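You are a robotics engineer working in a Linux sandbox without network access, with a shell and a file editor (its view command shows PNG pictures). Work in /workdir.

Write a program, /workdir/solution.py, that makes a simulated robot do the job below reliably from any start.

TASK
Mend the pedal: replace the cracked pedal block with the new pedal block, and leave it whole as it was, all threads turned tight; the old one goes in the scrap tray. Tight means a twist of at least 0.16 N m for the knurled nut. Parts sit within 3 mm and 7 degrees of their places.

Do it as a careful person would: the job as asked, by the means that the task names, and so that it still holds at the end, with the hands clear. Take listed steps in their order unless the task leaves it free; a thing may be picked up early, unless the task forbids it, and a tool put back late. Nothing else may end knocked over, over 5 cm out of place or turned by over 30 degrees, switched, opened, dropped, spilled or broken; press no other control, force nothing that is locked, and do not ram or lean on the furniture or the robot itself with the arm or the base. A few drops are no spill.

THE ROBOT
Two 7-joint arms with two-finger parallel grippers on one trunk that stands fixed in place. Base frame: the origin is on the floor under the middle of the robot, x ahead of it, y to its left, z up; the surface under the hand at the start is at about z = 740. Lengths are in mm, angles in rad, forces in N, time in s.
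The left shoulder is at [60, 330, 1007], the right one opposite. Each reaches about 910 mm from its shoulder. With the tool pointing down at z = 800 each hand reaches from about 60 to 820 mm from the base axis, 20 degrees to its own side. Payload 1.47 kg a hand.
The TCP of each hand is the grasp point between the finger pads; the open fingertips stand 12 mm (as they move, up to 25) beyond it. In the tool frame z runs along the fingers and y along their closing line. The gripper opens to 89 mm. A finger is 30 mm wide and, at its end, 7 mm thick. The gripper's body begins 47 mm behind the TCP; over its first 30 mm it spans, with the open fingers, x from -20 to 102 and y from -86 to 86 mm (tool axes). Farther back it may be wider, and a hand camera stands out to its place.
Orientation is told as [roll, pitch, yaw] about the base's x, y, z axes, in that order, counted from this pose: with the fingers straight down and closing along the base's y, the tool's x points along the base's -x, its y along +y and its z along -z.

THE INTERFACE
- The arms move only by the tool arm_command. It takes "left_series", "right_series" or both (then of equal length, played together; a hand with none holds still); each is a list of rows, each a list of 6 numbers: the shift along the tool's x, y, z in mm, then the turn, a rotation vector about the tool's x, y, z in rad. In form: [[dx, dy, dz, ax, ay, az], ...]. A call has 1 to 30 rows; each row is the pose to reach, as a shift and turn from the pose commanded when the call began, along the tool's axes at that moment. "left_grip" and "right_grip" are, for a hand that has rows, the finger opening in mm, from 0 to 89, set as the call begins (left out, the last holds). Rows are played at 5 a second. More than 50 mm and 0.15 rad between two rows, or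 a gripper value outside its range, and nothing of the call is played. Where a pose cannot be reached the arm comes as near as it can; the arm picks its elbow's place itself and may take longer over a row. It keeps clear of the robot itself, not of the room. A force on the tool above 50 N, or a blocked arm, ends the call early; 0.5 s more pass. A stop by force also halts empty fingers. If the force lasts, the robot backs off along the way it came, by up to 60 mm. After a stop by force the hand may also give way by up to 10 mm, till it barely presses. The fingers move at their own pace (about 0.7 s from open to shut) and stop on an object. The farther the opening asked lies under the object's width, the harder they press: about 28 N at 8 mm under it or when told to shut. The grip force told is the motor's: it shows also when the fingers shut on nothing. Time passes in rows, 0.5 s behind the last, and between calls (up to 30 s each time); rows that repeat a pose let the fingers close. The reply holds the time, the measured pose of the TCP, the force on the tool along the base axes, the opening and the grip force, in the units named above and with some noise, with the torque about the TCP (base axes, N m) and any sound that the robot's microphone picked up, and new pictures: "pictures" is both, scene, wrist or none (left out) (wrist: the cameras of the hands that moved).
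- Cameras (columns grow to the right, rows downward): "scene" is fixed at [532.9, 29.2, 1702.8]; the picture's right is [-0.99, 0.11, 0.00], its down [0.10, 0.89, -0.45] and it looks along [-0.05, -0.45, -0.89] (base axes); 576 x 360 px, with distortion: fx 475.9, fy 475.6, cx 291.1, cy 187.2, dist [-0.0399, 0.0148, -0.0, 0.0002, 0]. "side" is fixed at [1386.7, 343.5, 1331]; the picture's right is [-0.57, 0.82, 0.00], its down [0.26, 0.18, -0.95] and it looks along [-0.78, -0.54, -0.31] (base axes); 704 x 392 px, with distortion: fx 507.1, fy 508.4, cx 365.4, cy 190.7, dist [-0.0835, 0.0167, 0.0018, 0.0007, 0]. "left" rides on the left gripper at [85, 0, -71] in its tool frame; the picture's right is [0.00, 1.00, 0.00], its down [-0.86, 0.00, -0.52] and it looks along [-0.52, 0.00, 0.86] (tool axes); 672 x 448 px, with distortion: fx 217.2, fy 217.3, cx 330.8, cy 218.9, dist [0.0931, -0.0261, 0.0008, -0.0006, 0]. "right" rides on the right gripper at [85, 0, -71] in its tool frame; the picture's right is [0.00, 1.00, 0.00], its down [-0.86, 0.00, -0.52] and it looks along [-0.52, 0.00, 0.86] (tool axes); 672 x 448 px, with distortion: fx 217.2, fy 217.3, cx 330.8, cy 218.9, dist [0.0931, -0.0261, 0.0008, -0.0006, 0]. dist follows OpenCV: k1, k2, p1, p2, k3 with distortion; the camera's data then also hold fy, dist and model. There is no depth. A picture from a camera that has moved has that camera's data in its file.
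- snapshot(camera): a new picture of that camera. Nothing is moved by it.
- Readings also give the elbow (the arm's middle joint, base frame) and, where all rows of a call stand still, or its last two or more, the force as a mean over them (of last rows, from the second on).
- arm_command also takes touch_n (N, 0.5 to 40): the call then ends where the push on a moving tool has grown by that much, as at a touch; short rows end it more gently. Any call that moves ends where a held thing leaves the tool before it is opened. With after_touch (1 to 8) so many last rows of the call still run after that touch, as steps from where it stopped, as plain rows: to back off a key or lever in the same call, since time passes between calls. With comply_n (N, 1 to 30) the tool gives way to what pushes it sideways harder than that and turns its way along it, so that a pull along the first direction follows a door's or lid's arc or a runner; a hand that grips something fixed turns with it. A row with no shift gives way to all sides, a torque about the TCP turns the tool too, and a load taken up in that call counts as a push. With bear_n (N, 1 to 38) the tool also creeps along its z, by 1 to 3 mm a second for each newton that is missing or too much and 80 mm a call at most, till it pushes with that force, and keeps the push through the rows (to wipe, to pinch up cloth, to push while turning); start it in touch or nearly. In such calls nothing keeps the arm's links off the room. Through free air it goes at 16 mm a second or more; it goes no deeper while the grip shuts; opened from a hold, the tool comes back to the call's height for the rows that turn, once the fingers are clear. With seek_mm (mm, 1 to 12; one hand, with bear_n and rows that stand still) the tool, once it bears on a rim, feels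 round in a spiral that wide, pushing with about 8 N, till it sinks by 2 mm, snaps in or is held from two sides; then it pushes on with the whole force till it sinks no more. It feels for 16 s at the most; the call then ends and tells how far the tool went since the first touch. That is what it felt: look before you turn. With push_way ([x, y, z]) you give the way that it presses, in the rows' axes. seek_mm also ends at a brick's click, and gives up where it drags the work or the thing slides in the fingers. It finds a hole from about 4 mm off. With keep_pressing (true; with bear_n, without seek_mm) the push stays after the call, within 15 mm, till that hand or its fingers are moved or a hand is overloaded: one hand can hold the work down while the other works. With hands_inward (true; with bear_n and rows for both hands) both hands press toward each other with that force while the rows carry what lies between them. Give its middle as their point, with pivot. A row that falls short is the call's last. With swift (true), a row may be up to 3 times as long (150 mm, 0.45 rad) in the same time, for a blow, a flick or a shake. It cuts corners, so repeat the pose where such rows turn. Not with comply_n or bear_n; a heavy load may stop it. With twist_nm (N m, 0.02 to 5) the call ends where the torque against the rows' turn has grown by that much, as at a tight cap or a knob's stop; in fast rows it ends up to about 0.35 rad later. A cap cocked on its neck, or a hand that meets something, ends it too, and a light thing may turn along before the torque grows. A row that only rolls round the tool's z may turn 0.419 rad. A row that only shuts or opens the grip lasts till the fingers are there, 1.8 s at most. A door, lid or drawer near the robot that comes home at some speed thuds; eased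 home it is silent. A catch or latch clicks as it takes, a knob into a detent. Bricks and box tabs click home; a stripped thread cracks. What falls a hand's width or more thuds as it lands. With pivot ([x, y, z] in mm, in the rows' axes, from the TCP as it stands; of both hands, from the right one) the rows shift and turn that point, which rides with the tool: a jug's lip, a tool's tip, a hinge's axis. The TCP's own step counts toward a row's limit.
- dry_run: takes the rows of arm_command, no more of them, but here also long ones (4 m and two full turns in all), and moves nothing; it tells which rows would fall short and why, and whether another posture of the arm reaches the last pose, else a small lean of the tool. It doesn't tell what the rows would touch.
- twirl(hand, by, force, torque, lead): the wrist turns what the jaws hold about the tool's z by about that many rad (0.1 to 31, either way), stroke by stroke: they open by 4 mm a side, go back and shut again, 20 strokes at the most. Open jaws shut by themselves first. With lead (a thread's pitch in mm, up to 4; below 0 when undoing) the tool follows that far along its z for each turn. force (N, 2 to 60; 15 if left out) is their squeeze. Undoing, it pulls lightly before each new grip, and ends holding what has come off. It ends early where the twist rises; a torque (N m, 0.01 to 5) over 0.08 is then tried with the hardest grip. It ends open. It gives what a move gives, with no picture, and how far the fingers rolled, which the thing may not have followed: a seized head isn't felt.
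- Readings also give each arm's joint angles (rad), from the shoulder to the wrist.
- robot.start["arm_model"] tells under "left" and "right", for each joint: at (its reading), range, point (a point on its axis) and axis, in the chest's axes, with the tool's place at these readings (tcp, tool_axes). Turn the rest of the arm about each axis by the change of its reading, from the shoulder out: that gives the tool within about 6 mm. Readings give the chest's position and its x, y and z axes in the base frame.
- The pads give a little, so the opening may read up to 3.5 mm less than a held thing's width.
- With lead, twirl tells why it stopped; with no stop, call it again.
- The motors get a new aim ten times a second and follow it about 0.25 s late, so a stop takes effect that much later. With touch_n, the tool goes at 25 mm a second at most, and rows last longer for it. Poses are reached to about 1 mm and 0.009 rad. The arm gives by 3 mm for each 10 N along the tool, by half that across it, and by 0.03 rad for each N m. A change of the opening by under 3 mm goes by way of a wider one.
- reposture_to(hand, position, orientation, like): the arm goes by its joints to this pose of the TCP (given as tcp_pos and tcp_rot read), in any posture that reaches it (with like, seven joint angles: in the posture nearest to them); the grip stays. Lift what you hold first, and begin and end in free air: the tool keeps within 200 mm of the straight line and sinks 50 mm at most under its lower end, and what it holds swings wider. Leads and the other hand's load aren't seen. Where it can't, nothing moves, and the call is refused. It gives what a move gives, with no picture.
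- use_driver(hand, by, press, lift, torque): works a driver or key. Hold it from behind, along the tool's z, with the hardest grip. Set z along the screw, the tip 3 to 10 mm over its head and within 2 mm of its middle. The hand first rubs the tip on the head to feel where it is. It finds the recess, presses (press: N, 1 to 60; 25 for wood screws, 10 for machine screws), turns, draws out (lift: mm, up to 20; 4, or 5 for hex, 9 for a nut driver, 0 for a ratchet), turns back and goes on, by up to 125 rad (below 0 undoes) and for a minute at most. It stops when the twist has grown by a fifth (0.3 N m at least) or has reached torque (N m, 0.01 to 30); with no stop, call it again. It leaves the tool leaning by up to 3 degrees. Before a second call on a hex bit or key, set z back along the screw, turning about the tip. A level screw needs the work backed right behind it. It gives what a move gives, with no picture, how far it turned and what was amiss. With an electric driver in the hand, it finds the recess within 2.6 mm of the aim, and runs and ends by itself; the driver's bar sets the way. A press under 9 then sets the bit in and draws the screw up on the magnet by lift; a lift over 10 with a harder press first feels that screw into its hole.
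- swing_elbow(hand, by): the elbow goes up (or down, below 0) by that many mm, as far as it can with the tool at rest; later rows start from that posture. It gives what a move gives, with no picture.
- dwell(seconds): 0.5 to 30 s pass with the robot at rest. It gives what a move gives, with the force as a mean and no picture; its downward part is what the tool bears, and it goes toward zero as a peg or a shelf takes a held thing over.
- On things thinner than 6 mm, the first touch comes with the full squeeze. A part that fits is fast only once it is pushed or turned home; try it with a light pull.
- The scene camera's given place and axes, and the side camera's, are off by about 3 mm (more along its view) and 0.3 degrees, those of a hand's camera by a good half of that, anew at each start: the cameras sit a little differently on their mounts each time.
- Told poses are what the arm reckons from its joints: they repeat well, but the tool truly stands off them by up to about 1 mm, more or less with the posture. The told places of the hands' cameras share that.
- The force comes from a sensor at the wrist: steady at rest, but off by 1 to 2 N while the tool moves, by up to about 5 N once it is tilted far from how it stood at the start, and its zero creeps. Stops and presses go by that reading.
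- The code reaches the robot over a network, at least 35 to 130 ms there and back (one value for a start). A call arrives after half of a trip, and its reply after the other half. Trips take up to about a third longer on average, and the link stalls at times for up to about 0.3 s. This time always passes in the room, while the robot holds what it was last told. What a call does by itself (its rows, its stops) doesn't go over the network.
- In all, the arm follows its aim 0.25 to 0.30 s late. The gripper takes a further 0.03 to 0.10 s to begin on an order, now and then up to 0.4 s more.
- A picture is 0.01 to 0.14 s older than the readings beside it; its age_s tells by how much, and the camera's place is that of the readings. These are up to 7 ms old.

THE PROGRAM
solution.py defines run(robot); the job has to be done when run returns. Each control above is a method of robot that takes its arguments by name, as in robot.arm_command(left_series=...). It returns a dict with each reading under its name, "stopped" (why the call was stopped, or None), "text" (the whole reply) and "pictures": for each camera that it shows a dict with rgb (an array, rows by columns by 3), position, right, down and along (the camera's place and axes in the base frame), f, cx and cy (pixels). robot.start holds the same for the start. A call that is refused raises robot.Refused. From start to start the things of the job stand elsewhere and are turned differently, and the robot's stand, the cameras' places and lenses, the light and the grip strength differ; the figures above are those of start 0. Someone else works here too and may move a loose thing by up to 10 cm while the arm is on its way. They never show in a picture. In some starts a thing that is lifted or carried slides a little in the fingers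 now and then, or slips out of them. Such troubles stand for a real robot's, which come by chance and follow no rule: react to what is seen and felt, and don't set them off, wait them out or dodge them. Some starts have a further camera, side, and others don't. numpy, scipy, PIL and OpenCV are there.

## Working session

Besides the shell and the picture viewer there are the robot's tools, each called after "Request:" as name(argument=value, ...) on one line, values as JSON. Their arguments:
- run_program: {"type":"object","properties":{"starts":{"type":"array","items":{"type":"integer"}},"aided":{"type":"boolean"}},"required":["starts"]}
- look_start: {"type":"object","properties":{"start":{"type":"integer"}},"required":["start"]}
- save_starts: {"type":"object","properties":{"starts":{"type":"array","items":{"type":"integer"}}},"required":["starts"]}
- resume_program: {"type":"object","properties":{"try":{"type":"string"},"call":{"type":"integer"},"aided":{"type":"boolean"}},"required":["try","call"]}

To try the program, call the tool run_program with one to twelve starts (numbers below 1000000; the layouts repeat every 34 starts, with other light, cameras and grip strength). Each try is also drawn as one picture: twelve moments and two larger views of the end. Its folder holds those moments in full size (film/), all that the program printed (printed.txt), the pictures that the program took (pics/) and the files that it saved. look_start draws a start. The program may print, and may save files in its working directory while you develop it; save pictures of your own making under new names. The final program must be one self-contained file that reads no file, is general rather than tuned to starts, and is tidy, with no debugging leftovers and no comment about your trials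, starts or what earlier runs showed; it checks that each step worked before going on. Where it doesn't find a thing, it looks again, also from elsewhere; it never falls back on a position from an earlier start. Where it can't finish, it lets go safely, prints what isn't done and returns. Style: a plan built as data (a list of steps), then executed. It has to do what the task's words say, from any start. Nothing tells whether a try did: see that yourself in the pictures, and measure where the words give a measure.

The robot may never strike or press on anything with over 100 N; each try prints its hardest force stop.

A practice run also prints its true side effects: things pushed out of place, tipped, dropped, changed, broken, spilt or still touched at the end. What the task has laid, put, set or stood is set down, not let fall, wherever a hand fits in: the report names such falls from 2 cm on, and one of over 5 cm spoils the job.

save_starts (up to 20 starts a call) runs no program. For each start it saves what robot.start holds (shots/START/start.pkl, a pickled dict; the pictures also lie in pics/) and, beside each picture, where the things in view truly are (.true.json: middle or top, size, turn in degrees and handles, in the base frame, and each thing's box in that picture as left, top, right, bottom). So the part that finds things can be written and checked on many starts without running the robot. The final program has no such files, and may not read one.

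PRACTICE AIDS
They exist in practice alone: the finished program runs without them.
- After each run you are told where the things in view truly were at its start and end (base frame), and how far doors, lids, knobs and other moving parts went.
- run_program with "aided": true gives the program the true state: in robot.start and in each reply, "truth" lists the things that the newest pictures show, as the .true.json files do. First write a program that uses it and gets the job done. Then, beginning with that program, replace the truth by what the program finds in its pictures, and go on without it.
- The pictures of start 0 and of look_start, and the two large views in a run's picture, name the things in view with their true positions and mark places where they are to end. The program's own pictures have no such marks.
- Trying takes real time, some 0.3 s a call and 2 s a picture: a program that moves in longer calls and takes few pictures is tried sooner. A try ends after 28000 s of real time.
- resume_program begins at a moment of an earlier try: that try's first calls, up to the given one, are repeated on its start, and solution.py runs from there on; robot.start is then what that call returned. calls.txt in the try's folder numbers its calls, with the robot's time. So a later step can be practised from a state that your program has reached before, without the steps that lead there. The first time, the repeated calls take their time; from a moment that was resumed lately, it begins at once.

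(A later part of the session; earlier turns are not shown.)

Request:
run_program(starts=[34,36,37,38,40,42,43,44,45,50,51,54], aided=true)

```text
start 34: the program ran to its end; ended at 53 s after 43 calls; force stops 0; side effects: none; picture: runs/011_start34/film.png
truly, at the start (base frame, mm): pedal block middle [533.0, -440.0, 826.0], turned 180.0 degrees; pedal block middle [667.0, -391.0, 776.0], turned -19.0 degrees; pedal barrel middle [500.0, -440.0, 825.0], turned -180.0 degrees; pedal end plate middle [500.0, -440.0, 870.0], turned 180.0 degrees; knurled nut middle [533.0, -440.0, 874.0], turned -180.0 degrees; knurled nut middle [467.0, -440.0, 874.0], turned -180.0 degrees; cracked pedal block middle [467.0, -440.0, 826.0], turned 180.0 degrees; scrap tray top [352.0, -359.0, 744.0], turned -176.0 degrees; leaflet middle [508.0, -618.0, 873.0], turned 176.0 degrees; scrap tray middle [352.0, -359.0, 755.0], turned -176.0 degrees
truly, at the end (base frame, mm): pedal block middle [533.0, -440.0, 826.0], turned -180.0 degrees; pedal block middle [668.0, -390.0, 776.0], turned -19.0 degrees; pedal barrel middle [500.0, -440.0, 825.0], turned -180.0 degrees; pedal end plate middle [500.0, -440.0, 870.0], turned -180.0 degrees; knurled nut middle [533.0, -440.0, 874.0], turned -180.0 degrees; knurled nut middle [467.0, -440.0, 874.0], turned -180.0 degrees; cracked pedal block middle [467.0, -440.0, 826.0], turned -180.0 degrees; scrap tray top [352.0, -359.0, 744.0], turned -176.0 degrees; saddle washer middle [818.0, -367.0, 758.0], turned -180.0 degrees; rubber pad middle [818.0, -430.0, 755.0], turned 180.0 degrees; saddle wing nut middle [818.0, -304.0, 760.0], turned -90.0 degrees; nose spacer middle [818.0, -556.0, 771.0], turned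 -180.0 degrees; saddle washer middle [882.0, -367.0, 758.0], turned -180.0 degrees; rubber pad middle [882.0, -430.0, 755.0], turned 180.0 degrees; saddle wing nut middle [882.0, -304.0, 760.0], turned -90.0 degrees; leaflet middle [508.0, -618.0, 873.0], turned 176.0 degrees
start {'name': 'pedal block', 'centre': [667.0, -391.0, 776.0], 'size': [24.0, 24.0, 72.0], 'yaw': -19.0, 'tilt': 0, 'foot_top_z': [740.0, 812.0]}
{'name': 'scrap tray', 'centre': [352.0, -359.0, 755.0], 'size': [110.0, 150.0, 30.0], 'yaw': -176.0, 'tilt': 0, 'foot_top_z': [740.0, 770.0]}
  survey t=6.1 block [667.0, -391.0, 776.0] yaw -19.0 tilt 0 in tool [ -18.8 -166.7  264. ] w=88.8 stop=None
  cal t=8.2 block [667.0, -391.0, 776.0] yaw -19.0 tilt 0 in tool [ -50.7 -166.1  159.3] w=88.8 stop=None
  cal t=10.5 block [667.0, -391.0, 776.0] yaw -19.0 tilt 0 in tool [-167.    49.3  158.2] w=88.8 stop=None
  cal t=13.6 block [667.0, -391.0, 776.0] yaw -19.0 tilt 0 in tool [166.7 -50.1 159.3] w=88.8 stop=None
[cap] t=17.5 p=[499.8, -440.2, 901.9] r=[0.0, 0.0, 3.138] F=[0.3, -0.2, 0.6] Fm=None T=[0.0, 0.02, 0.0] w=9.6 gf=1.1 q3=0.389 q7=-0.232 stop=stopped in row 10 (right hand): the force on the tool changed by as mu {}
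  far t=21.8 block [667.0, -391.0, 776.0] yaw -19.0 tilt 0 in tool [-1.000e-01 -1.000e-01  1.844e+02] w=49.6 stop=None
  near t=23.1 block [667.0, -391.0, 776.0] yaw -19.0 tilt 0 in tool [ 0.6  1.2 84.8] w=49.6 stop=None
  around t=25.0 block [667.0, -391.0, 776.0] yaw -19.0 tilt 0 in tool [-0.7 -0.4 31.5] w=49.6 stop=None
[grip] t=27.1 p=[667.5, -391.6, 807.6] r=[0.0, 0.0, 2.812] F=[-0.5, 0.0, 2.3] Fm=[0.03, 0.03, 0.51] T=[0.01, 0.07, -0.01] w=24.0 gf=23.1 q3=0.365 q7=0.401 stop=None {}
  gripped t=27.1 block [667.0, -391.0, 776.0] yaw -19.0 tilt 0 in tool [-0.7 -0.4 31.6] w=24.0 stop=None
  lifted t=28.6 block [666.0, -391.0, 933.0] yaw -19.0 tilt 0 in tool [-0.5 -0.2 31.1] w=24.0 stop=None
  over rod t=33.8 block [468.0, -440.0, 931.0] yaw -180.0 tilt 0 in tool [ 0.1 -0.  33.3] w=24.0 stop=None
  over rod t=37.4 block [468.0, -440.0, 931.0] yaw -180.0 tilt 0 in tool [ 0.2 -0.1 33.3] w=24.0 stop=None
  over tray t=38.9 block [352.0, -359.0, 932.0] yaw -180.0 tilt 0 in tool [-0.9  0.1 32.9] w=24.0 stop=None
  back t=45.2 block [667.0, -390.0, 934.0] yaw -19.0 tilt 0 in tool [ 0.3 -0.9 32.6] w=24.0 stop=None
  put t=53.3 block [668.0, -390.0, 776.0] yaw -19.0 tilt 0 in tool [ 1.000e-01 -3.000e+00  1.538e+02] w=44.4 stop=None
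[{'name': 'scrap tray', 'top': [352.0, -359.0, 744.0], 'size': [104.0, 144.0], 'yaw': -176.0}]

start 36: the program ran to its end; ended at 53 s after 43 calls; force stops 0; side effects: none; picture: runs/011_start36/film.png
truly, at the start (base frame, mm): pedal block middle [440.0, 483.0, 826.0], turned -90.0 degrees; pedal block middle [469.0, 633.0, 776.0], turned -67.0 degrees; pedal barrel middle [440.0, 450.0, 825.0], turned -90.0 degrees; pedal end plate middle [440.0, 450.0, 870.0], turned -90.0 degrees; knurled nut middle [440.0, 483.0, 874.0], turned -90.0 degrees; knurled nut middle [440.0, 417.0, 874.0], turned -90.0 degrees; cracked pedal block middle [440.0, 417.0, 826.0], turned -90.0 degrees; scrap tray top [344.0, 316.0, 744.0], turned 74.0 degrees; leaflet middle [615.0, 471.0, 873.0], turned -90.0 degrees; scrap tray middle [344.0, 316.0, 755.0], turned 74.0 degrees; saddle washer middle [367.0, 768.0, 758.0], turned -90.0 degrees; rubber pad middle [430.0, 768.0, 755.0], turned -90.0 degrees; saddle wing nut middle [304.0, 768.0, 760.0], turned 0.0 degrees; nose spacer middle [556.0, 768.0, 771.0], turned -90.0 degrees
truly, at the end (base frame, mm): pedal block middle [440.0, 483.0, 826.0], turned -90.0 degrees; pedal block middle [469.0, 633.0, 776.0], turned -67.0 degrees; pedal barrel middle [440.0, 450.0, 825.0], turned -90.0 degrees; pedal end plate middle [440.0, 450.0, 870.0], turned -90.0 degrees; knurled nut middle [440.0, 483.0, 874.0], turned -90.0 degrees; knurled nut middle [440.0, 417.0, 874.0], turned -90.0 degrees; cracked pedal block middle [440.0, 417.0, 826.0], turned -90.0 degrees; scrap tray top [344.0, 316.0, 744.0], turned 74.0 degrees; rubber pad middle [430.0, 768.0, 755.0], turned -90.0 degrees; nose spacer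 middle [556.0, 768.0, 771.0], turned -90.0 degrees; leaflet middle [615.0, 471.0, 873.0], turned -90.0 degrees; saddle washer middle [367.0, 768.0, 758.0], turned -90.0 degrees; spring cup middle [493.0, 832.0, 754.0], turned -90.0 degrees; coil spring middle [556.0, 832.0, 769.0], turned -90.0 degrees; saddle washer middle [367.0, 832.0, 758.0], turned -90.0 degrees; saddle wing nut middle [304.0, 832.0, 760.0], turned 0.0 degrees
start {'name': 'pedal block', 'centre': [469.0, 633.0, 776.0], 'size': [24.0, 24.0, 72.0], 'yaw': -67.0, 'tilt': 0, 'foot_top_z': [740.0, 812.0]}
{'name': 'scrap tray', 'centre': [344.0, 316.0, 755.0], 'size': [110.0, 150.0, 30.0], 'yaw': 74.0, 'tilt': 0, 'foot_top_z': [740.0, 770.0]}
  survey t=6.9 block [469.0, 633.0, 776.0] yaw -67.0 tilt 0 in tool [  56.7 -184.3  263.9] w=88.8 stop=None
  cal t=9.2 block [469.0, 633.0, 776.0] yaw -67.0 tilt 0 in tool [  29.2 -182.1  160.9] w=88.8 stop=None
  cal t=11.6 block [469.0, 633.0, 776.0] yaw -67.0 tilt 0 in tool [-183.   -28.5  159. ] w=88.8 stop=None
  cal t=15.0 block [469.0, 633.0, 776.0] yaw -67.0 tilt 0 in tool [182.8  28.5 159.2] w=88.8 stop=None
[cap] t=19.0 p=[440.3, 450.2, 901.6] r=[-0.002, 0.004, -1.573] F=[0.0, -0.4, 0.4] Fm=None T=[0.05, 0.01, 0.0] w=10.0 gf=0.5 q3=-0.01 q7=1.271 stop=stopped in row 12 (left hand): the force on the tool changed by as muc {}
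  far t=23.4 block [469.0, 633.0, 776.0] yaw -67.0 tilt 0 in tool [  0.7  -1.4 184.8] w=50.0 stop=None
  near t=24.8 block [469.0, 633.0, 776.0] yaw -67.0 tilt 0 in tool [-0.5 -0.6 84.2] w=50.0 stop=None
  around t=26.2 block [469.0, 633.0, 776.0] yaw -67.0 tilt 0 in tool [-0.4  0.6 31. ] w=50.0 stop=None
[grip] t=27.6 p=[468.1, 632.9, 805.9] r=[0.0, 0.007, -1.175] F=[0.1, -0.1, 0.2] Fm=[-0.01, -0.08, 0.13] T=[0.01, -0.01, 0.0] w=24.4 gf=27.8 q3=-0.159 q7=1.279 stop=None {}
  gripped t=27.6 block [469.0, 633.0, 776.0] yaw -67.0 tilt 1 in tool [-0.5  0.9 29.9] w=24.4 stop=None
  lifted t=29.3 block [470.0, 633.0, 936.0] yaw -66.0 tilt 1 in tool [-0.5  0.8 29.8] w=24.4 stop=None
  over rod t=33.9 block [439.0, 418.0, 935.0] yaw 90.0 tilt 1 in tool [-1.2  0.  30. ] w=24.4 stop=None
  over rod t=37.7 block [439.0, 418.0, 935.0] yaw 90.0 tilt 1 in tool [-0.7  0.3 29.9] w=24.4 stop=None
  over tray t=39.5 block [344.0, 316.0, 935.0] yaw 90.0 tilt 1 in tool [-0.8  0.3 29.4] w=24.4 stop=None
  back t=44.9 block [469.0, 632.0, 934.0] yaw -67.0 tilt 1 in tool [-0.9 -0.7 29.3] w=24.0 stop=None
  put t=52.8 block [469.0, 633.0, 776.0] yaw -67.0 tilt 0 in tool [ -0.3   1.2 154.4] w=44.4 stop=None
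[{'name': 'scrap tray', 'top': [344.0, 316.0, 744.0], 'size': [104.0, 144.0], 'yaw': 74.0}]

start 37: the program ran to its end; ended at 52 s after 43 calls; force stops 0; side effects: none; picture: runs/011_start37/film.png
truly, at the start (base frame, mm): pedal block middle [582.0, 101.0, 826.0], turned -135.0 degrees; pedal block middle [669.0, 305.0, 776.0], turned 89.0 degrees; pedal barrel middle [559.0, 78.0, 825.0], turned -135.0 degrees; pedal end plate middle [559.0, 78.0, 870.0], turned -135.0 degrees; knurled nut middle [582.0, 101.0, 874.0], turned -135.0 degrees; knurled nut middle [535.0, 54.0, 874.0], turned -135.0 degrees; cracked pedal block middle [535.0, 54.0, 826.0], turned -135.0 degrees; scrap tray top [383.0, 27.0, 744.0], turned -161.0 degrees; scrap tray middle [383.0, 27.0, 755.0], turned -161.0 degrees; leaflet middle [721.0, -29.0, 873.0], turned -132.0 degrees
truly, at the end (base frame, mm): pedal block middle [582.0, 101.0, 826.0], turned -135.0 degrees; pedal block middle [671.0, 305.0, 776.0], turned 89.0 degrees; pedal barrel middle [559.0, 78.0, 825.0], turned -135.0 degrees; pedal end plate middle [559.0, 78.0, 870.0], turned -135.0 degrees; knurled nut middle [582.0, 101.0, 874.0], turned -135.0 degrees; knurled nut middle [535.0, 54.0, 874.0], turned -135.0 degrees; cracked pedal block middle [535.0, 54.0, 826.0], turned -135.0 degrees; scrap tray top [383.0, 27.0, 744.0], turned -161.0 degrees; saddle washer middle [732.0, 354.0, 758.0], turned -135.0 degrees; saddle wing nut middle [687.0, 399.0, 760.0], turned -45.0 degrees; rubber pad middle [776.0, 310.0, 755.0], turned -135.0 degrees; saddle washer middle [777.0, 400.0, 758.0], turned -135.0 degrees; saddle wing nut middle [733.0, 444.0, 760.0], turned -45.0 degrees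; rubber pad middle [822.0, 355.0, 755.0], turned -135.0 degrees; spring cup middle [866.0, 310.0, 754.0], turned -135.0 degrees; nose spacer middle [865.0, 221.0, 771.0], turned -135.0 degrees
start {'name': 'pedal block', 'centre': [669.0, 305.0, 776.0], 'size': [24.0, 24.0, 72.0], 'yaw': 89.0, 'tilt': 0, 'foot_top_z': [740.0, 812.0]}
{'name': 'scrap tray', 'centre': [383.0, 27.0, 755.0], 'size': [110.0, 150.0, 30.0], 'yaw': -161.0, 'tilt': 0, 'foot_top_z': [740.0, 770.0]}
  survey t=5.9 block [669.0, 305.0, 776.0] yaw 89.0 tilt 0 in tool [ -55.6 -239.1  264.6] w=88.7 stop=None
  cal t=8.0 block [669.0, 305.0, 776.0] yaw 89.0 tilt 0 in tool [ -82.8 -238.5  158.6] w=88.7 stop=None
  cal t=10.3 block [669.0, 305.0, 776.0] yaw 89.0 tilt 0 in tool [-239.2   82.5  159.4] w=88.7 stop=None
  cal t=13.4 block [669.0, 305.0, 776.0] yaw 89.0 tilt 0 in tool [238.1 -82.2 158.6] w=88.7 stop=None
[cap] t=17.6 p=[559.6, 77.4, 902.6] r=[-0.005, 0.002, -2.363] F=[-0.2, -0.1, 0.6] Fm=None T=[0.05, 0.01, 0.0] w=9.6 gf=0.0 q3=-0.337 q7=1.155 stop=stopped in row 10 (left hand): the force on the tool changed by as muc {}
  far t=22.6 block [669.0, 305.0, 776.0] yaw 89.0 tilt 0 in tool [  0.4  -0.5 184. ] w=49.6 stop=None
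  near t=23.9 block [669.0, 305.0, 776.0] yaw 89.0 tilt 0 in tool [ 0.4  0.1 84.8] w=49.6 stop=None
  around t=25.2 block [669.0, 305.0, 776.0] yaw 89.0 tilt 0 in tool [ 0.5 -0.  29.9] w=49.6 stop=None
[grip] t=26.7 p=[668.5, 304.9, 806.0] r=[-0.002, 0.002, 3.126] F=[0.1, -0.4, 0.5] Fm=[0.05, -0.28, 0.16] T=[0.0, 0.02, -0.01] w=24.1 gf=27.8 q3=-0.311 q7=-0.122 stop=None {}
  gripped t=26.7 block [669.0, 305.0, 776.0] yaw 89.0 tilt 0 in tool [ 0.4 -0.  30. ] w=24.1 stop=None
  lifted t=28.4 block [670.0, 306.0, 936.0] yaw 89.0 tilt 0 in tool [ 0.6 -0.5 30.1] w=24.1 stop=None
  over rod t=33.4 block [534.0, 56.0, 936.0] yaw -45.0 tilt 1 in tool [ 0.7  0.7 29.6] w=24.1 stop=None
  over rod t=37.1 block [534.0, 56.0, 936.0] yaw -45.0 tilt 1 in tool [ 0.7  0.7 29.7] w=24.1 stop=None
  over tray t=39.4 block [383.0, 26.0, 935.0] yaw -45.0 tilt 1 in tool [-0.2  0.  29.6] w=24.1 stop=None
  back t=44.3 block [669.0, 306.0, 935.0] yaw 89.0 tilt 0 in tool [ 1.3 -0.1 29.7] w=24.1 stop=None
  put t=52.2 block [671.0, 305.0, 776.0] yaw 89.0 tilt 0 in tool [  2.   -0.6 153.6] w=44.4 stop=None
[{'name': 'scrap tray', 'top': [383.0, 27.0, 744.0], 'size': [104.0, 144.0], 'yaw': -161.0}]

start 38: the program ran to its end; ended at 51 s after 43 calls; force stops 0; side effects: none; picture: runs/011_start38/film.png
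truly, at the start (base frame, mm): pedal block middle [653.0, 30.0, 826.0], turned -135.0 degrees; pedal block middle [610.0, 155.0, 776.0], turned 20.0 degrees; pedal barrel middle [629.0, 7.0, 825.0], turned -135.0 degrees; pedal end plate middle [629.0, 7.0, 870.0], turned -135.0 degrees; knurled nut middle [653.0, 30.0, 874.0], turned -135.0 degrees; knurled nut middle [606.0, -16.0, 874.0], turned -135.0 degrees; cracked pedal block middle [606.0, -16.0, 826.0], turned -135.0 degrees; scrap tray top [470.0, -74.0, 744.0], turned 38.0 degrees; scrap tray middle [470.0, -74.0, 755.0], turned 38.0 degrees; leaflet middle [735.0, -143.0, 873.0], turned -141.0 degrees
truly, at the end (base frame, mm): pedal block middle [653.0, 30.0, 826.0], turned -135.0 degrees; pedal block middle [610.0, 155.0, 776.0], turned 20.0 degrees; pedal barrel middle [629.0, 7.0, 825.0], turned -135.0 degrees; pedal end plate middle [629.0, 7.0, 870.0], turned -135.0 degrees; knurled nut middle [653.0, 30.0, 874.0], turned -135.0 degrees; knurled nut middle [606.0, -16.0, 874.0], turned -135.0 degrees; cracked pedal block middle [606.0, -16.0, 826.0], turned -135.0 degrees; scrap tray top [470.0, -74.0, 744.0], turned 38.0 degrees; saddle wing nut middle [758.0, 328.0, 760.0], turned -45.0 degrees; saddle washer middle [803.0, 284.0, 758.0], turned -135.0 degrees; rubber pad middle [847.0, 239.0, 755.0], turned -135.0 degrees; scrap tray middle [470.0, -74.0, 755.0], turned 38.0 degrees; leaflet middle [735.0, -143.0, 873.0], turned -141.0 degrees; saddle wing nut middle [803.0, 373.0, 760.0], turned -45.0 degrees; saddle washer middle [848.0, 329.0, 758.0], turned -135.0 degrees; rubber pad middle [892.0, 284.0, 755.0], turned -135.0 degrees
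start {'name': 'pedal block', 'centre': [610.0, 155.0, 776.0], 'size': [24.0, 24.0, 72.0], 'yaw': 20.0, 'tilt': 0, 'foot_top_z': [740.0, 812.0]}
{'name': 'scrap tray', 'centre': [470.0, -74.0, 755.0], 'size': [110.0, 150.0, 30.0], 'yaw': 38.0, 'tilt': 0, 'foot_top_z': [740.0, 770.0]}
  survey t=6.3 block [610.0, 155.0, 776.0] yaw 20.0 tilt 0 in tool [-87.8 -90.7 266.1] w=88.8 stop=None
  cal t=9.2 block [610.0, 155.0, 776.0] yaw 20.0 tilt 0 in tool [-119.1  -90.8  158.9] w=88.8 stop=None
  cal t=11.3 block [610.0, 155.0, 776.0] yaw 20.0 tilt 0 in tool [-91.2 118.4 159.5] w=88.8 stop=None
  cal t=14.3 block [610.0, 155.0, 776.0] yaw 20.0 tilt 0 in tool [  90.8 -117.8  159.3] w=88.8 stop=None
[cap] t=18.5 p=[629.7, 6.6, 902.0] r=[-0.003, 0.005, -2.354] F=[-0.2, 0.4, 0.4] Fm=None T=[-0.01, 0.0, 0.01] w=9.7 gf=0.5 q3=-0.59 q7=1.096 stop=stopped in row 11 (left hand): the force on the tool changed by as muc {}
  far t=23.4 block [610.0, 155.0, 776.0] yaw 20.0 tilt 0 in tool [  0.5  -1.6 183.7] w=49.7 stop=None
  near t=24.6 block [610.0, 155.0, 776.0] yaw 20.0 tilt 0 in tool [-0.3  0.2 84.4] w=49.7 stop=None
  around t=26.4 block [610.0, 155.0, 776.0] yaw 20.0 tilt 0 in tool [-0.6  0.6 30.8] w=49.7 stop=None
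[grip] t=27.6 p=[609.9, 154.7, 807.0] r=[-0.004, 0.002, -2.791] F=[-0.3, 0.3, -0.2] Fm=[-0.2, 0.56, -0.1] T=[-0.12, 0.01, 0.0] w=23.9 gf=28.0 q3=-0.538 q7=0.408 stop=None {}
  gripped t=27.6 block [610.0, 155.0, 776.0] yaw 20.0 tilt 0 in tool [ 0.1 -0.1 31. ] w=23.9 stop=None
  lifted t=29.1 block [609.0, 156.0, 934.0] yaw 20.0 tilt 1 in tool [-0.8  0.4 30.4] w=23.9 stop=None
  over rod t=32.7 block [607.0, -16.0, 934.0] yaw -135.0 tilt 0 in tool [-0.4 -0.2 31.4] w=23.9 stop=None
  over rod t=36.3 block [606.0, -16.0, 933.0] yaw -135.0 tilt 0 in tool [-0.3  0.6 31.3] w=23.9 stop=None
  over tray t=37.8 block [470.0, -74.0, 934.0] yaw -135.0 tilt 0 in tool [-0.4 -0.3 31. ] w=23.9 stop=None
  back t=41.8 block [609.0, 155.0, 934.0] yaw 20.0 tilt 1 in tool [-0.2 -0.5 30.8] w=23.9 stop=None
  put t=50.6 block [610.0, 155.0, 776.0] yaw 20.0 tilt 0 in tool [  0.2   1.  154.4] w=44.4 stop=None
[{'name': 'scrap tray', 'top': [470.0, -74.0, 744.0], 'size': [104.0, 144.0], 'yaw': 38.0}, {'name': 'scrap tray', 'centre': [470.0, -74.0, 755.0], 'size': [110.0, 150.0, 30.0], 'yaw': 38.0, 'tilt': 0, 'foot_top_z': [740.0, 770.0]}]

start 40: the program ran to its end; ended at 56 s after 43 calls; force stops 0; side effects: none; picture: runs/011_start40/film.png
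truly, at the start (base frame, mm): pedal block middle [582.0, 101.0, 826.0], turned -135.0 degrees; pedal block middle [682.0, 149.0, 776.0], turned 171.0 degrees; pedal barrel middle [559.0, 78.0, 825.0], turned -135.0 degrees; pedal end plate middle [559.0, 78.0, 870.0], turned -135.0 degrees; knurled nut middle [582.0, 101.0, 874.0], turned -135.0 degrees; knurled nut middle [535.0, 54.0, 874.0], turned -135.0 degrees; cracked pedal block middle [535.0, 54.0, 826.0], turned -135.0 degrees; scrap tray top [374.0, -18.0, 744.0], turned -135.0 degrees; scrap tray middle [374.0, -18.0, 755.0], turned -135.0 degrees; leaflet middle [715.0, -17.0, 873.0], turned -136.0 degrees
truly, at the end (base frame, mm): pedal block middle [582.0, 101.0, 826.0], turned -135.0 degrees; pedal block middle [681.0, 150.0, 776.0], turned 171.0 degrees; pedal barrel middle [559.0, 78.0, 825.0], turned -135.0 degrees; pedal end plate middle [559.0, 78.0, 870.0], turned -135.0 degrees; knurled nut middle [582.0, 101.0, 874.0], turned -135.0 degrees; knurled nut middle [535.0, 54.0, 874.0], turned -135.0 degrees; cracked pedal block middle [535.0, 54.0, 826.0], turned -135.0 degrees; scrap tray top [374.0, -18.0, 744.0], turned -135.0 degrees; leaflet middle [715.0, -17.0, 873.0], turned -136.0 degrees; nose spacer middle [866.0, 221.0, 771.0], turned -135.0 degrees; rubber pad middle [776.0, 310.0, 755.0], turned -135.0 degrees; saddle washer middle [732.0, 354.0, 758.0], turned -135.0 degrees; spring cup middle [866.0, 310.0, 754.0], turned -135.0 degrees; coil spring middle [911.0, 266.0, 769.0], turned -135.0 degrees; saddle wing nut middle [687.0, 399.0, 760.0], turned -45.0 degrees; rubber pad middle [822.0, 355.0, 755.0], turned -135.0 degrees
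start {'name': 'pedal block', 'centre': [682.0, 149.0, 776.0], 'size': [24.0, 24.0, 72.0], 'yaw': 171.0, 'tilt': 0, 'foot_top_z': [740.0, 812.0]}
{'name': 'scrap tray', 'centre': [374.0, -18.0, 755.0], 'size': [110.0, 150.0, 30.0], 'yaw': -135.0, 'tilt': 0, 'foot_top_z': [740.0, 770.0]}
  survey t=7.5 block [682.0, 149.0, 776.0] yaw 171.0 tilt 0 in tool [  66.3 -137.2  266.1] w=88.8 stop=None
  cal t=10.6 block [682.0, 149.0, 776.0] yaw 171.0 tilt 0 in tool [  35.6 -137.2  159. ] w=88.8 stop=None
  cal t=12.9 block [682.0, 149.0, 776.0] yaw 171.0 tilt 0 in tool [-138.5  -36.1  158.3] w=88.8 stop=None
  cal t=16.1 block [682.0, 149.0, 776.0] yaw 171.0 tilt 0 in tool [137.7  37.7 158.2] w=88.8 stop=None
[cap] t=20.0 p=[558.5, 77.1, 901.6] r=[-0.005, 0.0, -2.362] F=[0.1, -0.1, 0.5] Fm=None T=[0.01, 0.0, -0.01] w=10.5 gf=0.1 q3=-0.192 q7=1.197 stop=stopped in row 11 (left hand): the force on the tool changed by as muc {}
  far t=24.2 block [682.0, 149.0, 776.0] yaw 171.0 tilt 0 in tool [  0.2   1.8 183.3] w=49.7 stop=None
  near t=26.4 block [682.0, 149.0, 776.0] yaw 171.0 tilt 0 in tool [-0.9 -1.3 85.2] w=49.7 stop=None
  around t=27.6 block [682.0, 149.0, 776.0] yaw 171.0 tilt 0 in tool [ 0.1 -0.  30.4] w=49.7 stop=None
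[grip] t=29.8 p=[682.0, 148.7, 806.7] r=[0.0, 0.0, -1.728] F=[-0.8, 0.0, 1.7] Fm=[-0.35, -0.12, 0.27] T=[0.04, 0.02, -0.01] w=24.0 gf=28.4 q3=-0.25 q7=1.583 stop=None {}
  gripped t=29.8 block [682.0, 149.0, 776.0] yaw 171.0 tilt 0 in tool [ 0.3 -0.  30.7] w=24.0 stop=None
  lifted t=31.4 block [681.0, 149.0, 934.0] yaw 171.0 tilt 0 in tool [-0.1  0.4 30.1] w=24.0 stop=None
  over rod t=36.0 block [535.0, 55.0, 933.0] yaw -46.0 tilt 0 in tool [-0.4  0.2 30.7] w=24.0 stop=None
  over rod t=39.7 block [535.0, 55.0, 933.0] yaw -46.0 tilt 0 in tool [ 0.1  0.4 30.8] w=24.0 stop=None
  over tray t=41.4 block [374.0, -19.0, 935.0] yaw -46.0 tilt 0 in tool [ 0.3 -0.2 30.1] w=24.0 stop=None
  back t=47.4 block [681.0, 150.0, 937.0] yaw 171.0 tilt 0 in tool [ 0.1 -0.2 30.6] w=24.0 stop=None
  put t=55.6 block [681.0, 150.0, 776.0] yaw 171.0 tilt 0 in tool [  1.   -0.7 153.6] w=44.3 stop=None
[{'name': 'scrap tray', 'top': [374.0, -18.0, 744.0], 'size': [104.0, 144.0], 'yaw': -135.0}]

start 42: the program ran to its end; ended at 44 s after 41 calls; force stops 0; side effects: none; picture: runs/011_start42/film.png
truly, at the start (base frame, mm): pedal block middle [440.0, 533.0, 826.0], turned -90.0 degrees; pedal block middle [449.0, 370.0, 776.0], turned 176.0 degrees; pedal barrel middle [440.0, 500.0, 825.0], turned -90.0 degrees; pedal end plate middle [440.0, 500.0, 870.0], turned -90.0 degrees; knurled nut middle [440.0, 533.0, 874.0], turned -90.0 degrees; knurled nut middle [440.0, 467.0, 874.0], turned -90.0 degrees; cracked pedal block middle [440.0, 467.0, 826.0], turned -90.0 degrees; scrap tray top [335.0, 327.0, 744.0], turned -86.0 degrees; leaflet middle [605.0, 485.0, 873.0], turned -89.0 degrees; scrap tray middle [335.0, 327.0, 755.0], turned -86.0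 degrees; saddle washer middle [367.0, 818.0, 758.0], turned -90.0 degrees
truly, at the end (base frame, mm): pedal block middle [440.0, 533.0, 826.0], turned -90.0 degrees; pedal block middle [449.0, 369.0, 776.0], turned 176.0 degrees; pedal barrel middle [440.0, 500.0, 825.0], turned -90.0 degrees; pedal end plate middle [440.0, 500.0, 870.0], turned -90.0 degrees; knurled nut middle [440.0, 533.0, 874.0], turned -90.0 degrees; knurled nut middle [440.0, 467.0, 874.0], turned -90.0 degrees; cracked pedal block middle [440.0, 467.0, 826.0], turned -90.0 degrees; scrap tray top [335.0, 327.0, 744.0], turned -86.0 degrees; leaflet middle [605.0, 485.0, 873.0], turned -89.0 degrees; scrap tray middle [335.0, 327.0, 755.0], turned -86.0 degrees
start {'name': 'pedal block', 'centre': [449.0, 370.0, 776.0], 'size': [24.0, 24.0, 72.0], 'yaw': 176.0, 'tilt': 0, 'foot_top_z': [740.0, 812.0]}
{'name': 'scrap tray', 'centre': [335.0, 327.0, 755.0], 'size': [110.0, 150.0, 30.0], 'yaw': -86.0, 'tilt': 0, 'foot_top_z': [740.0, 770.0]}
  survey t=6.1 block [449.0, 370.0, 776.0] yaw 176.0 tilt 0 in tool [ 41.5 129.6 263.6] w=88.9 stop=None
  cal t=8.3 block [449.0, 370.0, 776.0] yaw 176.0 tilt 0 in tool [  7.9 129.6 159.6] w=88.9 stop=None
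  cal t=10.7 block [449.0, 370.0, 776.0] yaw 176.0 tilt 0 in tool [130.2  -8.  159. ] w=88.9 stop=None
  cal t=13.8 block [449.0, 370.0, 776.0] yaw 176.0 tilt 0 in tool [-129.8    8.2  159. ] w=88.9 stop=None
[cap] t=17.3 p=[439.5, 499.6, 902.6] r=[0.0, 0.004, -1.573] F=[-0.5, 0.1, 0.5] Fm=None T=[-0.01, -0.03, 0.0] w=9.4 gf=0.2 q3=0.253 q7=1.127 stop=stopped in row 10 (left hand): the force on the tool changed by as muc {}
  far t=22.7 block [449.0, 370.0, 776.0] yaw 176.0 tilt 0 in tool [ -0.4  -1.1 183.7] w=49.3 stop=None
  near t=24.1 block [449.0, 370.0, 776.0] yaw 176.0 tilt 0 in tool [ 0.1  0.4 84.5] w=49.3 stop=None
  around t=25.3 block [449.0, 370.0, 776.0] yaw 176.0 tilt 0 in tool [-0.5 -0.1 30.3] w=49.3 stop=None
[grip] t=26.6 p=[449.1, 370.2, 806.3] r=[-0.009, -0.002, 1.501] F=[0.4, -0.2, 0.5] Fm=[0.17, -0.08, 0.31] T=[-0.02, 0.06, 0.01] w=24.1 gf=27.5 q3=0.178 q7=-1.737 stop=None {}
  gripped t=26.6 block [449.0, 369.0, 776.0] yaw 176.0 tilt 0 in tool [ 1.3  0.3 30.3] w=24.1 stop=None
  lifted t=28.1 block [449.0, 369.0, 935.0] yaw 176.0 tilt 0 in tool [ 0.8 -0.  30.8] w=24.1 stop=None
  over rod t=29.4 block [440.0, 467.0, 934.0] yaw 179.0 tilt 1 in tool [ 0.7  0.  30.7] w=24.1 stop=None
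  over rod t=33.1 block [440.0, 466.0, 934.0] yaw 179.0 tilt 0 in tool [ 1.3 -0.4 29.9] w=24.1 stop=None
  over tray t=34.9 block [335.0, 326.0, 935.0] yaw 179.0 tilt 1 in tool [ 1.   0.1 31.1] w=24.1 stop=None
  back t=36.5 block [450.0, 369.0, 934.0] yaw 176.0 tilt 1 in tool [ 1.5 -0.7 30.4] w=24.1 stop=None
  put t=43.9 block [449.0, 369.0, 776.0] yaw 176.0 tilt 0 in tool [  1.    0.4 153.5] w=44.3 stop=None
[{'name': 'scrap tray', 'top': [335.0, 327.0, 744.0], 'size': [104.0, 144.0], 'yaw': -86.0}, {'name': 'scrap tray', 'centre': [335.0, 327.0, 755.0], 'size': [110.0, 150.0, 30.0], 'yaw': -86.0, 'tilt': 0, 'foot_top_z': [740.0, 770.0]}]

start 43: the program ran to its end; ended at 49 s after 43 calls; force stops 0; side effects: none; picture: runs/011_start43/film.png
truly, at the start (base frame, mm): pedal block middle [617.0, 66.0, 826.0], turned -135.0 degrees; pedal block middle [625.0, 185.0, 776.0], turned 146.0 degrees; pedal barrel middle [594.0, 42.0, 825.0], turned -135.0 degrees; pedal end plate middle [594.0, 42.0, 870.0], turned -135.0 degrees; knurled nut middle [617.0, 66.0, 874.0], turned -135.0 degrees; knurled nut middle [571.0, 19.0, 874.0], turned -135.0 degrees; cracked pedal block middle [571.0, 19.0, 826.0], turned -135.0 degrees; scrap tray top [427.0, -10.0, 744.0], turned -162.0 degrees; scrap tray middle [427.0, -10.0, 755.0], turned -162.0 degrees; leaflet middle [731.0, -80.0, 873.0], turned -142.0 degrees
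truly, at the end (base frame, mm): pedal block middle [617.0, 66.0, 826.0], turned -135.0 degrees; pedal block middle [625.0, 186.0, 776.0], turned 146.0 degrees; pedal barrel middle [594.0, 42.0, 825.0], turned -135.0 degrees; pedal end plate middle [594.0, 42.0, 870.0], turned -135.0 degrees; knurled nut middle [617.0, 66.0, 874.0], turned -135.0 degrees; knurled nut middle [571.0, 19.0, 874.0], turned -135.0 degrees; cracked pedal block middle [571.0, 19.0, 826.0], turned -135.0 degrees; scrap tray top [427.0, -10.0, 744.0], turned -162.0 degrees; saddle washer middle [767.0, 319.0, 758.0], turned -135.0 degrees; saddle wing nut middle [723.0, 363.0, 760.0], turned -45.0 degrees; rubber pad middle [812.0, 274.0, 755.0], turned -135.0 degrees; leaflet middle [731.0, -80.0, 873.0], turned -142.0 degrees; saddle washer middle [812.0, 364.0, 758.0], turned -135.0 degrees; saddle wing nut middle [768.0, 409.0, 760.0], turned -45.0 degrees; nose spacer middle [901.0, 185.0, 771.0], turned -135.0 degrees; rubber pad middle [857.0, 320.0, 755.0], turned -135.0 degrees
start {'name': 'pedal block', 'centre': [625.0, 185.0, 776.0], 'size': [24.0, 24.0, 72.0], 'yaw': 146.0, 'tilt': 0, 'foot_top_z': [740.0, 812.0]}
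{'name': 'scrap tray', 'centre': [427.0, -10.0, 755.0], 'size': [110.0, 150.0, 30.0], 'yaw': -162.0, 'tilt': 0, 'foot_top_z': [740.0, 770.0]}
  survey t=6.2 block [625.0, 185.0, 776.0] yaw 146.0 tilt 0 in tool [ -49.8 -123.7  267.1] w=88.8 stop=None
  cal t=9.0 block [625.0, 185.0, 776.0] yaw 146.0 tilt 0 in tool [ -79.2 -122.   159.2] w=88.8 stop=None
  cal t=11.4 block [625.0, 185.0, 776.0] yaw 146.0 tilt 0 in tool [-121.    77.7  159.8] w=88.8 stop=None
  cal t=14.4 block [625.0, 185.0, 776.0] yaw 146.0 tilt 0 in tool [122.4 -79.4 159.4] w=88.8 stop=None
[cap] t=18.3 p=[594.4, 42.9, 901.3] r=[-0.002, -0.007, -2.363] F=[0.0, 0.1, 0.5] Fm=None T=[0.0, 0.04, 0.0] w=10.4 gf=0.1 q3=-0.82 q7=0.967 stop=stopped in row 11 (left hand): the force on the tool changed by as muc {}
  far t=23.7 block [625.0, 185.0, 776.0] yaw 146.0 tilt 0 in tool [  0.3  -1.6 184. ] w=50.4 stop=None
  near t=25.8 block [625.0, 185.0, 776.0] yaw 146.0 tilt 0 in tool [-0.5  1.5 84.5] w=50.4 stop=None
  around t=26.8 block [625.0, 185.0, 776.0] yaw 146.0 tilt 0 in tool [ 0.4 -0.4 31.2] w=50.4 stop=None
[grip] t=28.1 p=[624.3, 184.9, 807.4] r=[0.0, -0.002, 2.546] F=[-0.1, -0.2, -0.1] Fm=[-0.11, -0.07, 0.16] T=[0.01, 0.01, 0.0] w=24.0 gf=24.9 q3=-0.578 q7=-0.62 stop=None {}
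  gripped t=28.1 block [624.0, 185.0, 776.0] yaw 146.0 tilt 1 in tool [-0.2  0.1 31.4] w=24.0 stop=None
  lifted t=29.6 block [625.0, 185.0, 933.0] yaw 146.0 tilt 1 in tool [ 0.8  0.7 30.6] w=24.0 stop=None
  over rod t=33.0 block [571.0, 19.0, 935.0] yaw 45.0 tilt 1 in tool [-0.1 -0.4 31.2] w=24.0 stop=None
  over rod t=36.6 block [571.0, 19.0, 935.0] yaw 45.0 tilt 1 in tool [-0.5 -0.5 30.9] w=24.0 stop=None
  over tray t=38.1 block [427.0, -10.0, 933.0] yaw 45.0 tilt 1 in tool [ 0.1 -0.4 31.6] w=24.0 stop=None
  back t=41.9 block [624.0, 185.0, 933.0] yaw 146.0 tilt 1 in tool [-0.7  0.1 31.6] w=24.0 stop=None
  put t=49.4 block [625.0, 186.0, 776.0] yaw 146.0 tilt 0 in tool [ -0.5  -1.5 153.6] w=44.4 stop=None
[{'name': 'scrap tray', 'top': [427.0, -10.0, 744.0], 'size': [104.0, 144.0], 'yaw': -162.0}]

start 44: the program ran to its end; ended at 53 s after 43 calls; force stops 0; side effects: none; picture: runs/011_start44/film.png
truly, at the start (base frame, mm): pedal block middle [540.0, 533.0, 826.0], turned -90.0 degrees; pedal block middle [550.0, 644.0, 776.0], turned 150.0 degrees; pedal barrel middle [540.0, 500.0, 825.0], turned -90.0 degrees; pedal end plate middle [540.0, 500.0, 870.0], turned -90.0 degrees; knurled nut middle [540.0, 533.0, 874.0], turned -90.0 degrees; knurled nut middle [540.0, 467.0, 874.0], turned -90.0 degrees; cracked pedal block middle [540.0, 467.0, 826.0], turned -90.0 degrees; scrap tray top [442.0, 355.0, 744.0], turned -102.0 degrees; scrap tray middle [442.0, 355.0, 755.0], turned -102.0 degrees
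truly, at the end (base frame, mm): pedal block middle [540.0, 533.0, 826.0], turned -90.0 degrees; pedal block middle [550.0, 645.0, 776.0], turned 150.0 degrees; pedal barrel middle [540.0, 500.0, 825.0], turned -90.0 degrees; pedal end plate middle [540.0, 500.0, 870.0], turned -90.0 degrees; knurled nut middle [540.0, 533.0, 874.0], turned -90.0 degrees; knurled nut middle [540.0, 467.0, 874.0], turned -90.0 degrees; cracked pedal block middle [540.0, 467.0, 826.0], turned -90.0 degrees; scrap tray top [442.0, 355.0, 744.0], turned -102.0 degrees; leaflet middle [726.0, 523.0, 873.0], turned -96.0 degrees; rubber pad middle [530.0, 818.0, 755.0], turned -90.0 degrees; saddle washer middle [467.0, 818.0, 758.0], turned -90.0 degrees; nose spacer middle [656.0, 818.0, 771.0], turned -90.0 degrees; saddle wing nut middle [404.0, 818.0, 760.0], turned 0.0 degrees; rubber pad middle [530.0, 882.0, 755.0], turned -90.0 degrees; spring cup middle [593.0, 882.0, 754.0], turned -90.0 degrees; saddle washer middle [467.0, 882.0, 758.0], turned -90.0 degrees
start {'name': 'pedal block', 'centre': [550.0, 644.0, 776.0], 'size': [24.0, 24.0, 72.0], 'yaw': 150.0, 'tilt': 0, 'foot_top_z': [740.0, 812.0]}
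{'name': 'scrap tray', 'centre': [442.0, 355.0, 755.0], 'size': [110.0, 150.0, 30.0], 'yaw': -102.0, 'tilt': 0, 'foot_top_z': [740.0, 770.0]}
  survey t=7.5 block [550.0, 644.0, 776.0] yaw 150.0 tilt 0 in tool [  39.5 -143.6  264.4] w=88.8 stop=None
  cal t=9.9 block [550.0, 644.0, 776.0] yaw 150.0 tilt 0 in tool [   9.2 -144.9  159.5] w=88.8 stop=None
  cal t=12.5 block [550.0, 644.0, 776.0] yaw 150.0 tilt 0 in tool [-143.2  -11.5  160. ] w=88.8 stop=None
  cal t=15.8 block [550.0, 644.0, 776.0] yaw 150.0 tilt 0 in tool [144.1  10.1 158.9] w=88.8 stop=None
[cap] t=19.9 p=[541.1, 500.5, 903.3] r=[-0.002, 0.0, -1.576] F=[-0.3, -0.1, 0.6] Fm=None T=[0.01, 0.0, 0.01] w=10.5 gf=0.3 q3=-0.237 q7=1.185 stop=stopped in row 9 (left hand): the force on the tool changed by as much {}
  far t=24.9 block [550.0, 644.0, 776.0] yaw 150.0 tilt 0 in tool [ -0.9   0.2 184.7] w=50.4 stop=None
  near t=26.4 block [550.0, 644.0, 776.0] yaw 150.0 tilt 0 in tool [-0.2 -0.2 83.8] w=50.4 stop=None
  around t=27.6 block [550.0, 644.0, 776.0] yaw 150.0 tilt 0 in tool [ 1.2 -0.6 31.3] w=50.4 stop=None
[grip] t=29.0 p=[549.7, 642.5, 806.8] r=[-0.002, 0.0, -2.087] F=[0.0, -0.1, 0.1] Fm=[-0.07, -0.15, 0.09] T=[0.01, -0.01, 0.01] w=24.0 gf=28.0 q3=-0.255 q7=0.368 stop=None {}
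  gripped t=29.0 block [550.0, 644.0, 776.0] yaw 150.0 tilt 1 in tool [ 1.5 -0.4 30.8] w=24.0 stop=None
  lifted t=30.8 block [551.0, 646.0, 935.0] yaw 150.0 tilt 1 in tool [ 1.7  0.4 29.7] w=24.0 stop=None
  over rod t=35.1 block [540.0, 467.0, 935.0] yaw 0.0 tilt 1 in tool [ 0.5 -0.4 30.5] w=24.0 stop=None
  over rod t=38.9 block [540.0, 467.0, 935.0] yaw 0.0 tilt 0 in tool [ 0.8 -0.3 30.3] w=24.0 stop=None
  over tray t=40.7 block [443.0, 353.0, 935.0] yaw 0.0 tilt 0 in tool [ 1.4 -0.5 29.9] w=24.0 stop=None
  back t=45.2 block [549.0, 645.0, 933.0] yaw 150.0 tilt 1 in tool [ 1.  -0.8 32.4] w=24.0 stop=None
  put t=52.9 block [550.0, 645.0, 776.0] yaw 150.0 tilt 0 in tool [  1.9  -1.1 153.5] w=44.4 stop=None
[{'name': 'scrap tray', 'top': [442.0, 355.0, 744.0], 'size': [104.0, 144.0], 'yaw': -102.0}]

start 45: the program ran to its end; ended at 47 s after 43 calls; force stops 2, the hardest at 78 N; side effects: none; picture: runs/011_start45/film.png
truly, at the start (base frame, mm): pedal block middle [582.0, 101.0, 826.0], turned -135.0 degrees; pedal block middle [593.0, 155.0, 776.0], turned -12.0 degrees; pedal barrel middle [559.0, 78.0, 825.0], turned -135.0 degrees; pedal end plate middle [559.0, 78.0, 870.0], turned -135.0 degrees; knurled nut middle [582.0, 101.0, 874.0], turned -135.0 degrees; knurled nut middle [535.0, 54.0, 874.0], turned -135.0 degrees; cracked pedal block middle [535.0, 54.0, 826.0], turned -135.0 degrees; scrap tray top [380.0, 21.0, 744.0], turned -116.0 degrees; scrap tray middle [380.0, 21.0, 755.0], turned -116.0 degrees; leaflet middle [732.0, -14.0, 873.0], turned -140.0 degrees
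truly, at the end (base frame, mm): pedal block middle [582.0, 101.0, 826.0], turned -135.0 degrees; pedal block middle [593.0, 155.0, 776.0], turned -12.0 degrees; pedal barrel middle [559.0, 78.0, 825.0], turned -135.0 degrees; pedal end plate middle [559.0, 78.0, 870.0], turned -135.0 degrees; knurled nut middle [582.0, 101.0, 874.0], turned -148.0 degrees; knurled nut middle [535.0, 54.0, 874.0], turned -134.0 degrees; cracked pedal block middle [535.0, 54.0, 826.0], turned -135.0 degrees; scrap tray top [380.0, 21.0, 744.0], turned -116.0 degrees; leaflet middle [732.0, -14.0, 873.0], turned -140.0 degrees; rubber pad middle [776.0, 310.0, 755.0], turned -135.0 degrees; saddle washer middle [732.0, 354.0, 758.0], turned -135.0 degrees; scrap tray middle [380.0, 21.0, 755.0], turned -116.0 degrees; saddle wing nut middle [687.0, 399.0, 760.0], turned -45.0 degrees; nose spacer middle [866.0, 221.0, 771.0], turned -135.0 degrees; rubber pad middle [822.0, 355.0, 755.0], turned -135.0 degrees; saddle washer middle [777.0, 400.0, 758.0], turned -135.0 degrees
ot_top_z': [740.0, 770.0]}
  survey t=6.5 block [593.0, 155.0, 776.0] yaw -12.0 tilt 0 in tool [ -1.9 -79.9 265.9] w=88.9 stop=None
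  cal t=10.2 block [593.0, 155.0, 776.0] yaw -12.0 tilt 0 in tool [-29.9 -79.  158.6] w=88.9 stop=None
  cal t=12.4 block [593.0, 155.0, 776.0] yaw -12.0 tilt 0 in tool [-78.7  30.2 158.3] w=88.9 stop=None
  cal t=15.4 block [593.0, 155.0, 776.0] yaw -12.0 tilt 0 in tool [ 78.1 -30.5 159.4] w=88.9 stop=None
[cap] t=19.7 p=[558.7, 77.8, 901.5] r=[0.0, 0.0, -2.365] F=[0.1, -0.1, 0.8] Fm=None T=[0.04, 0.04, 0.01] w=10.3 gf=0.7 q3=-0.353 q7=1.145 stop=stopped in row 12 (left hand): the force on the tool changed by as muc {}
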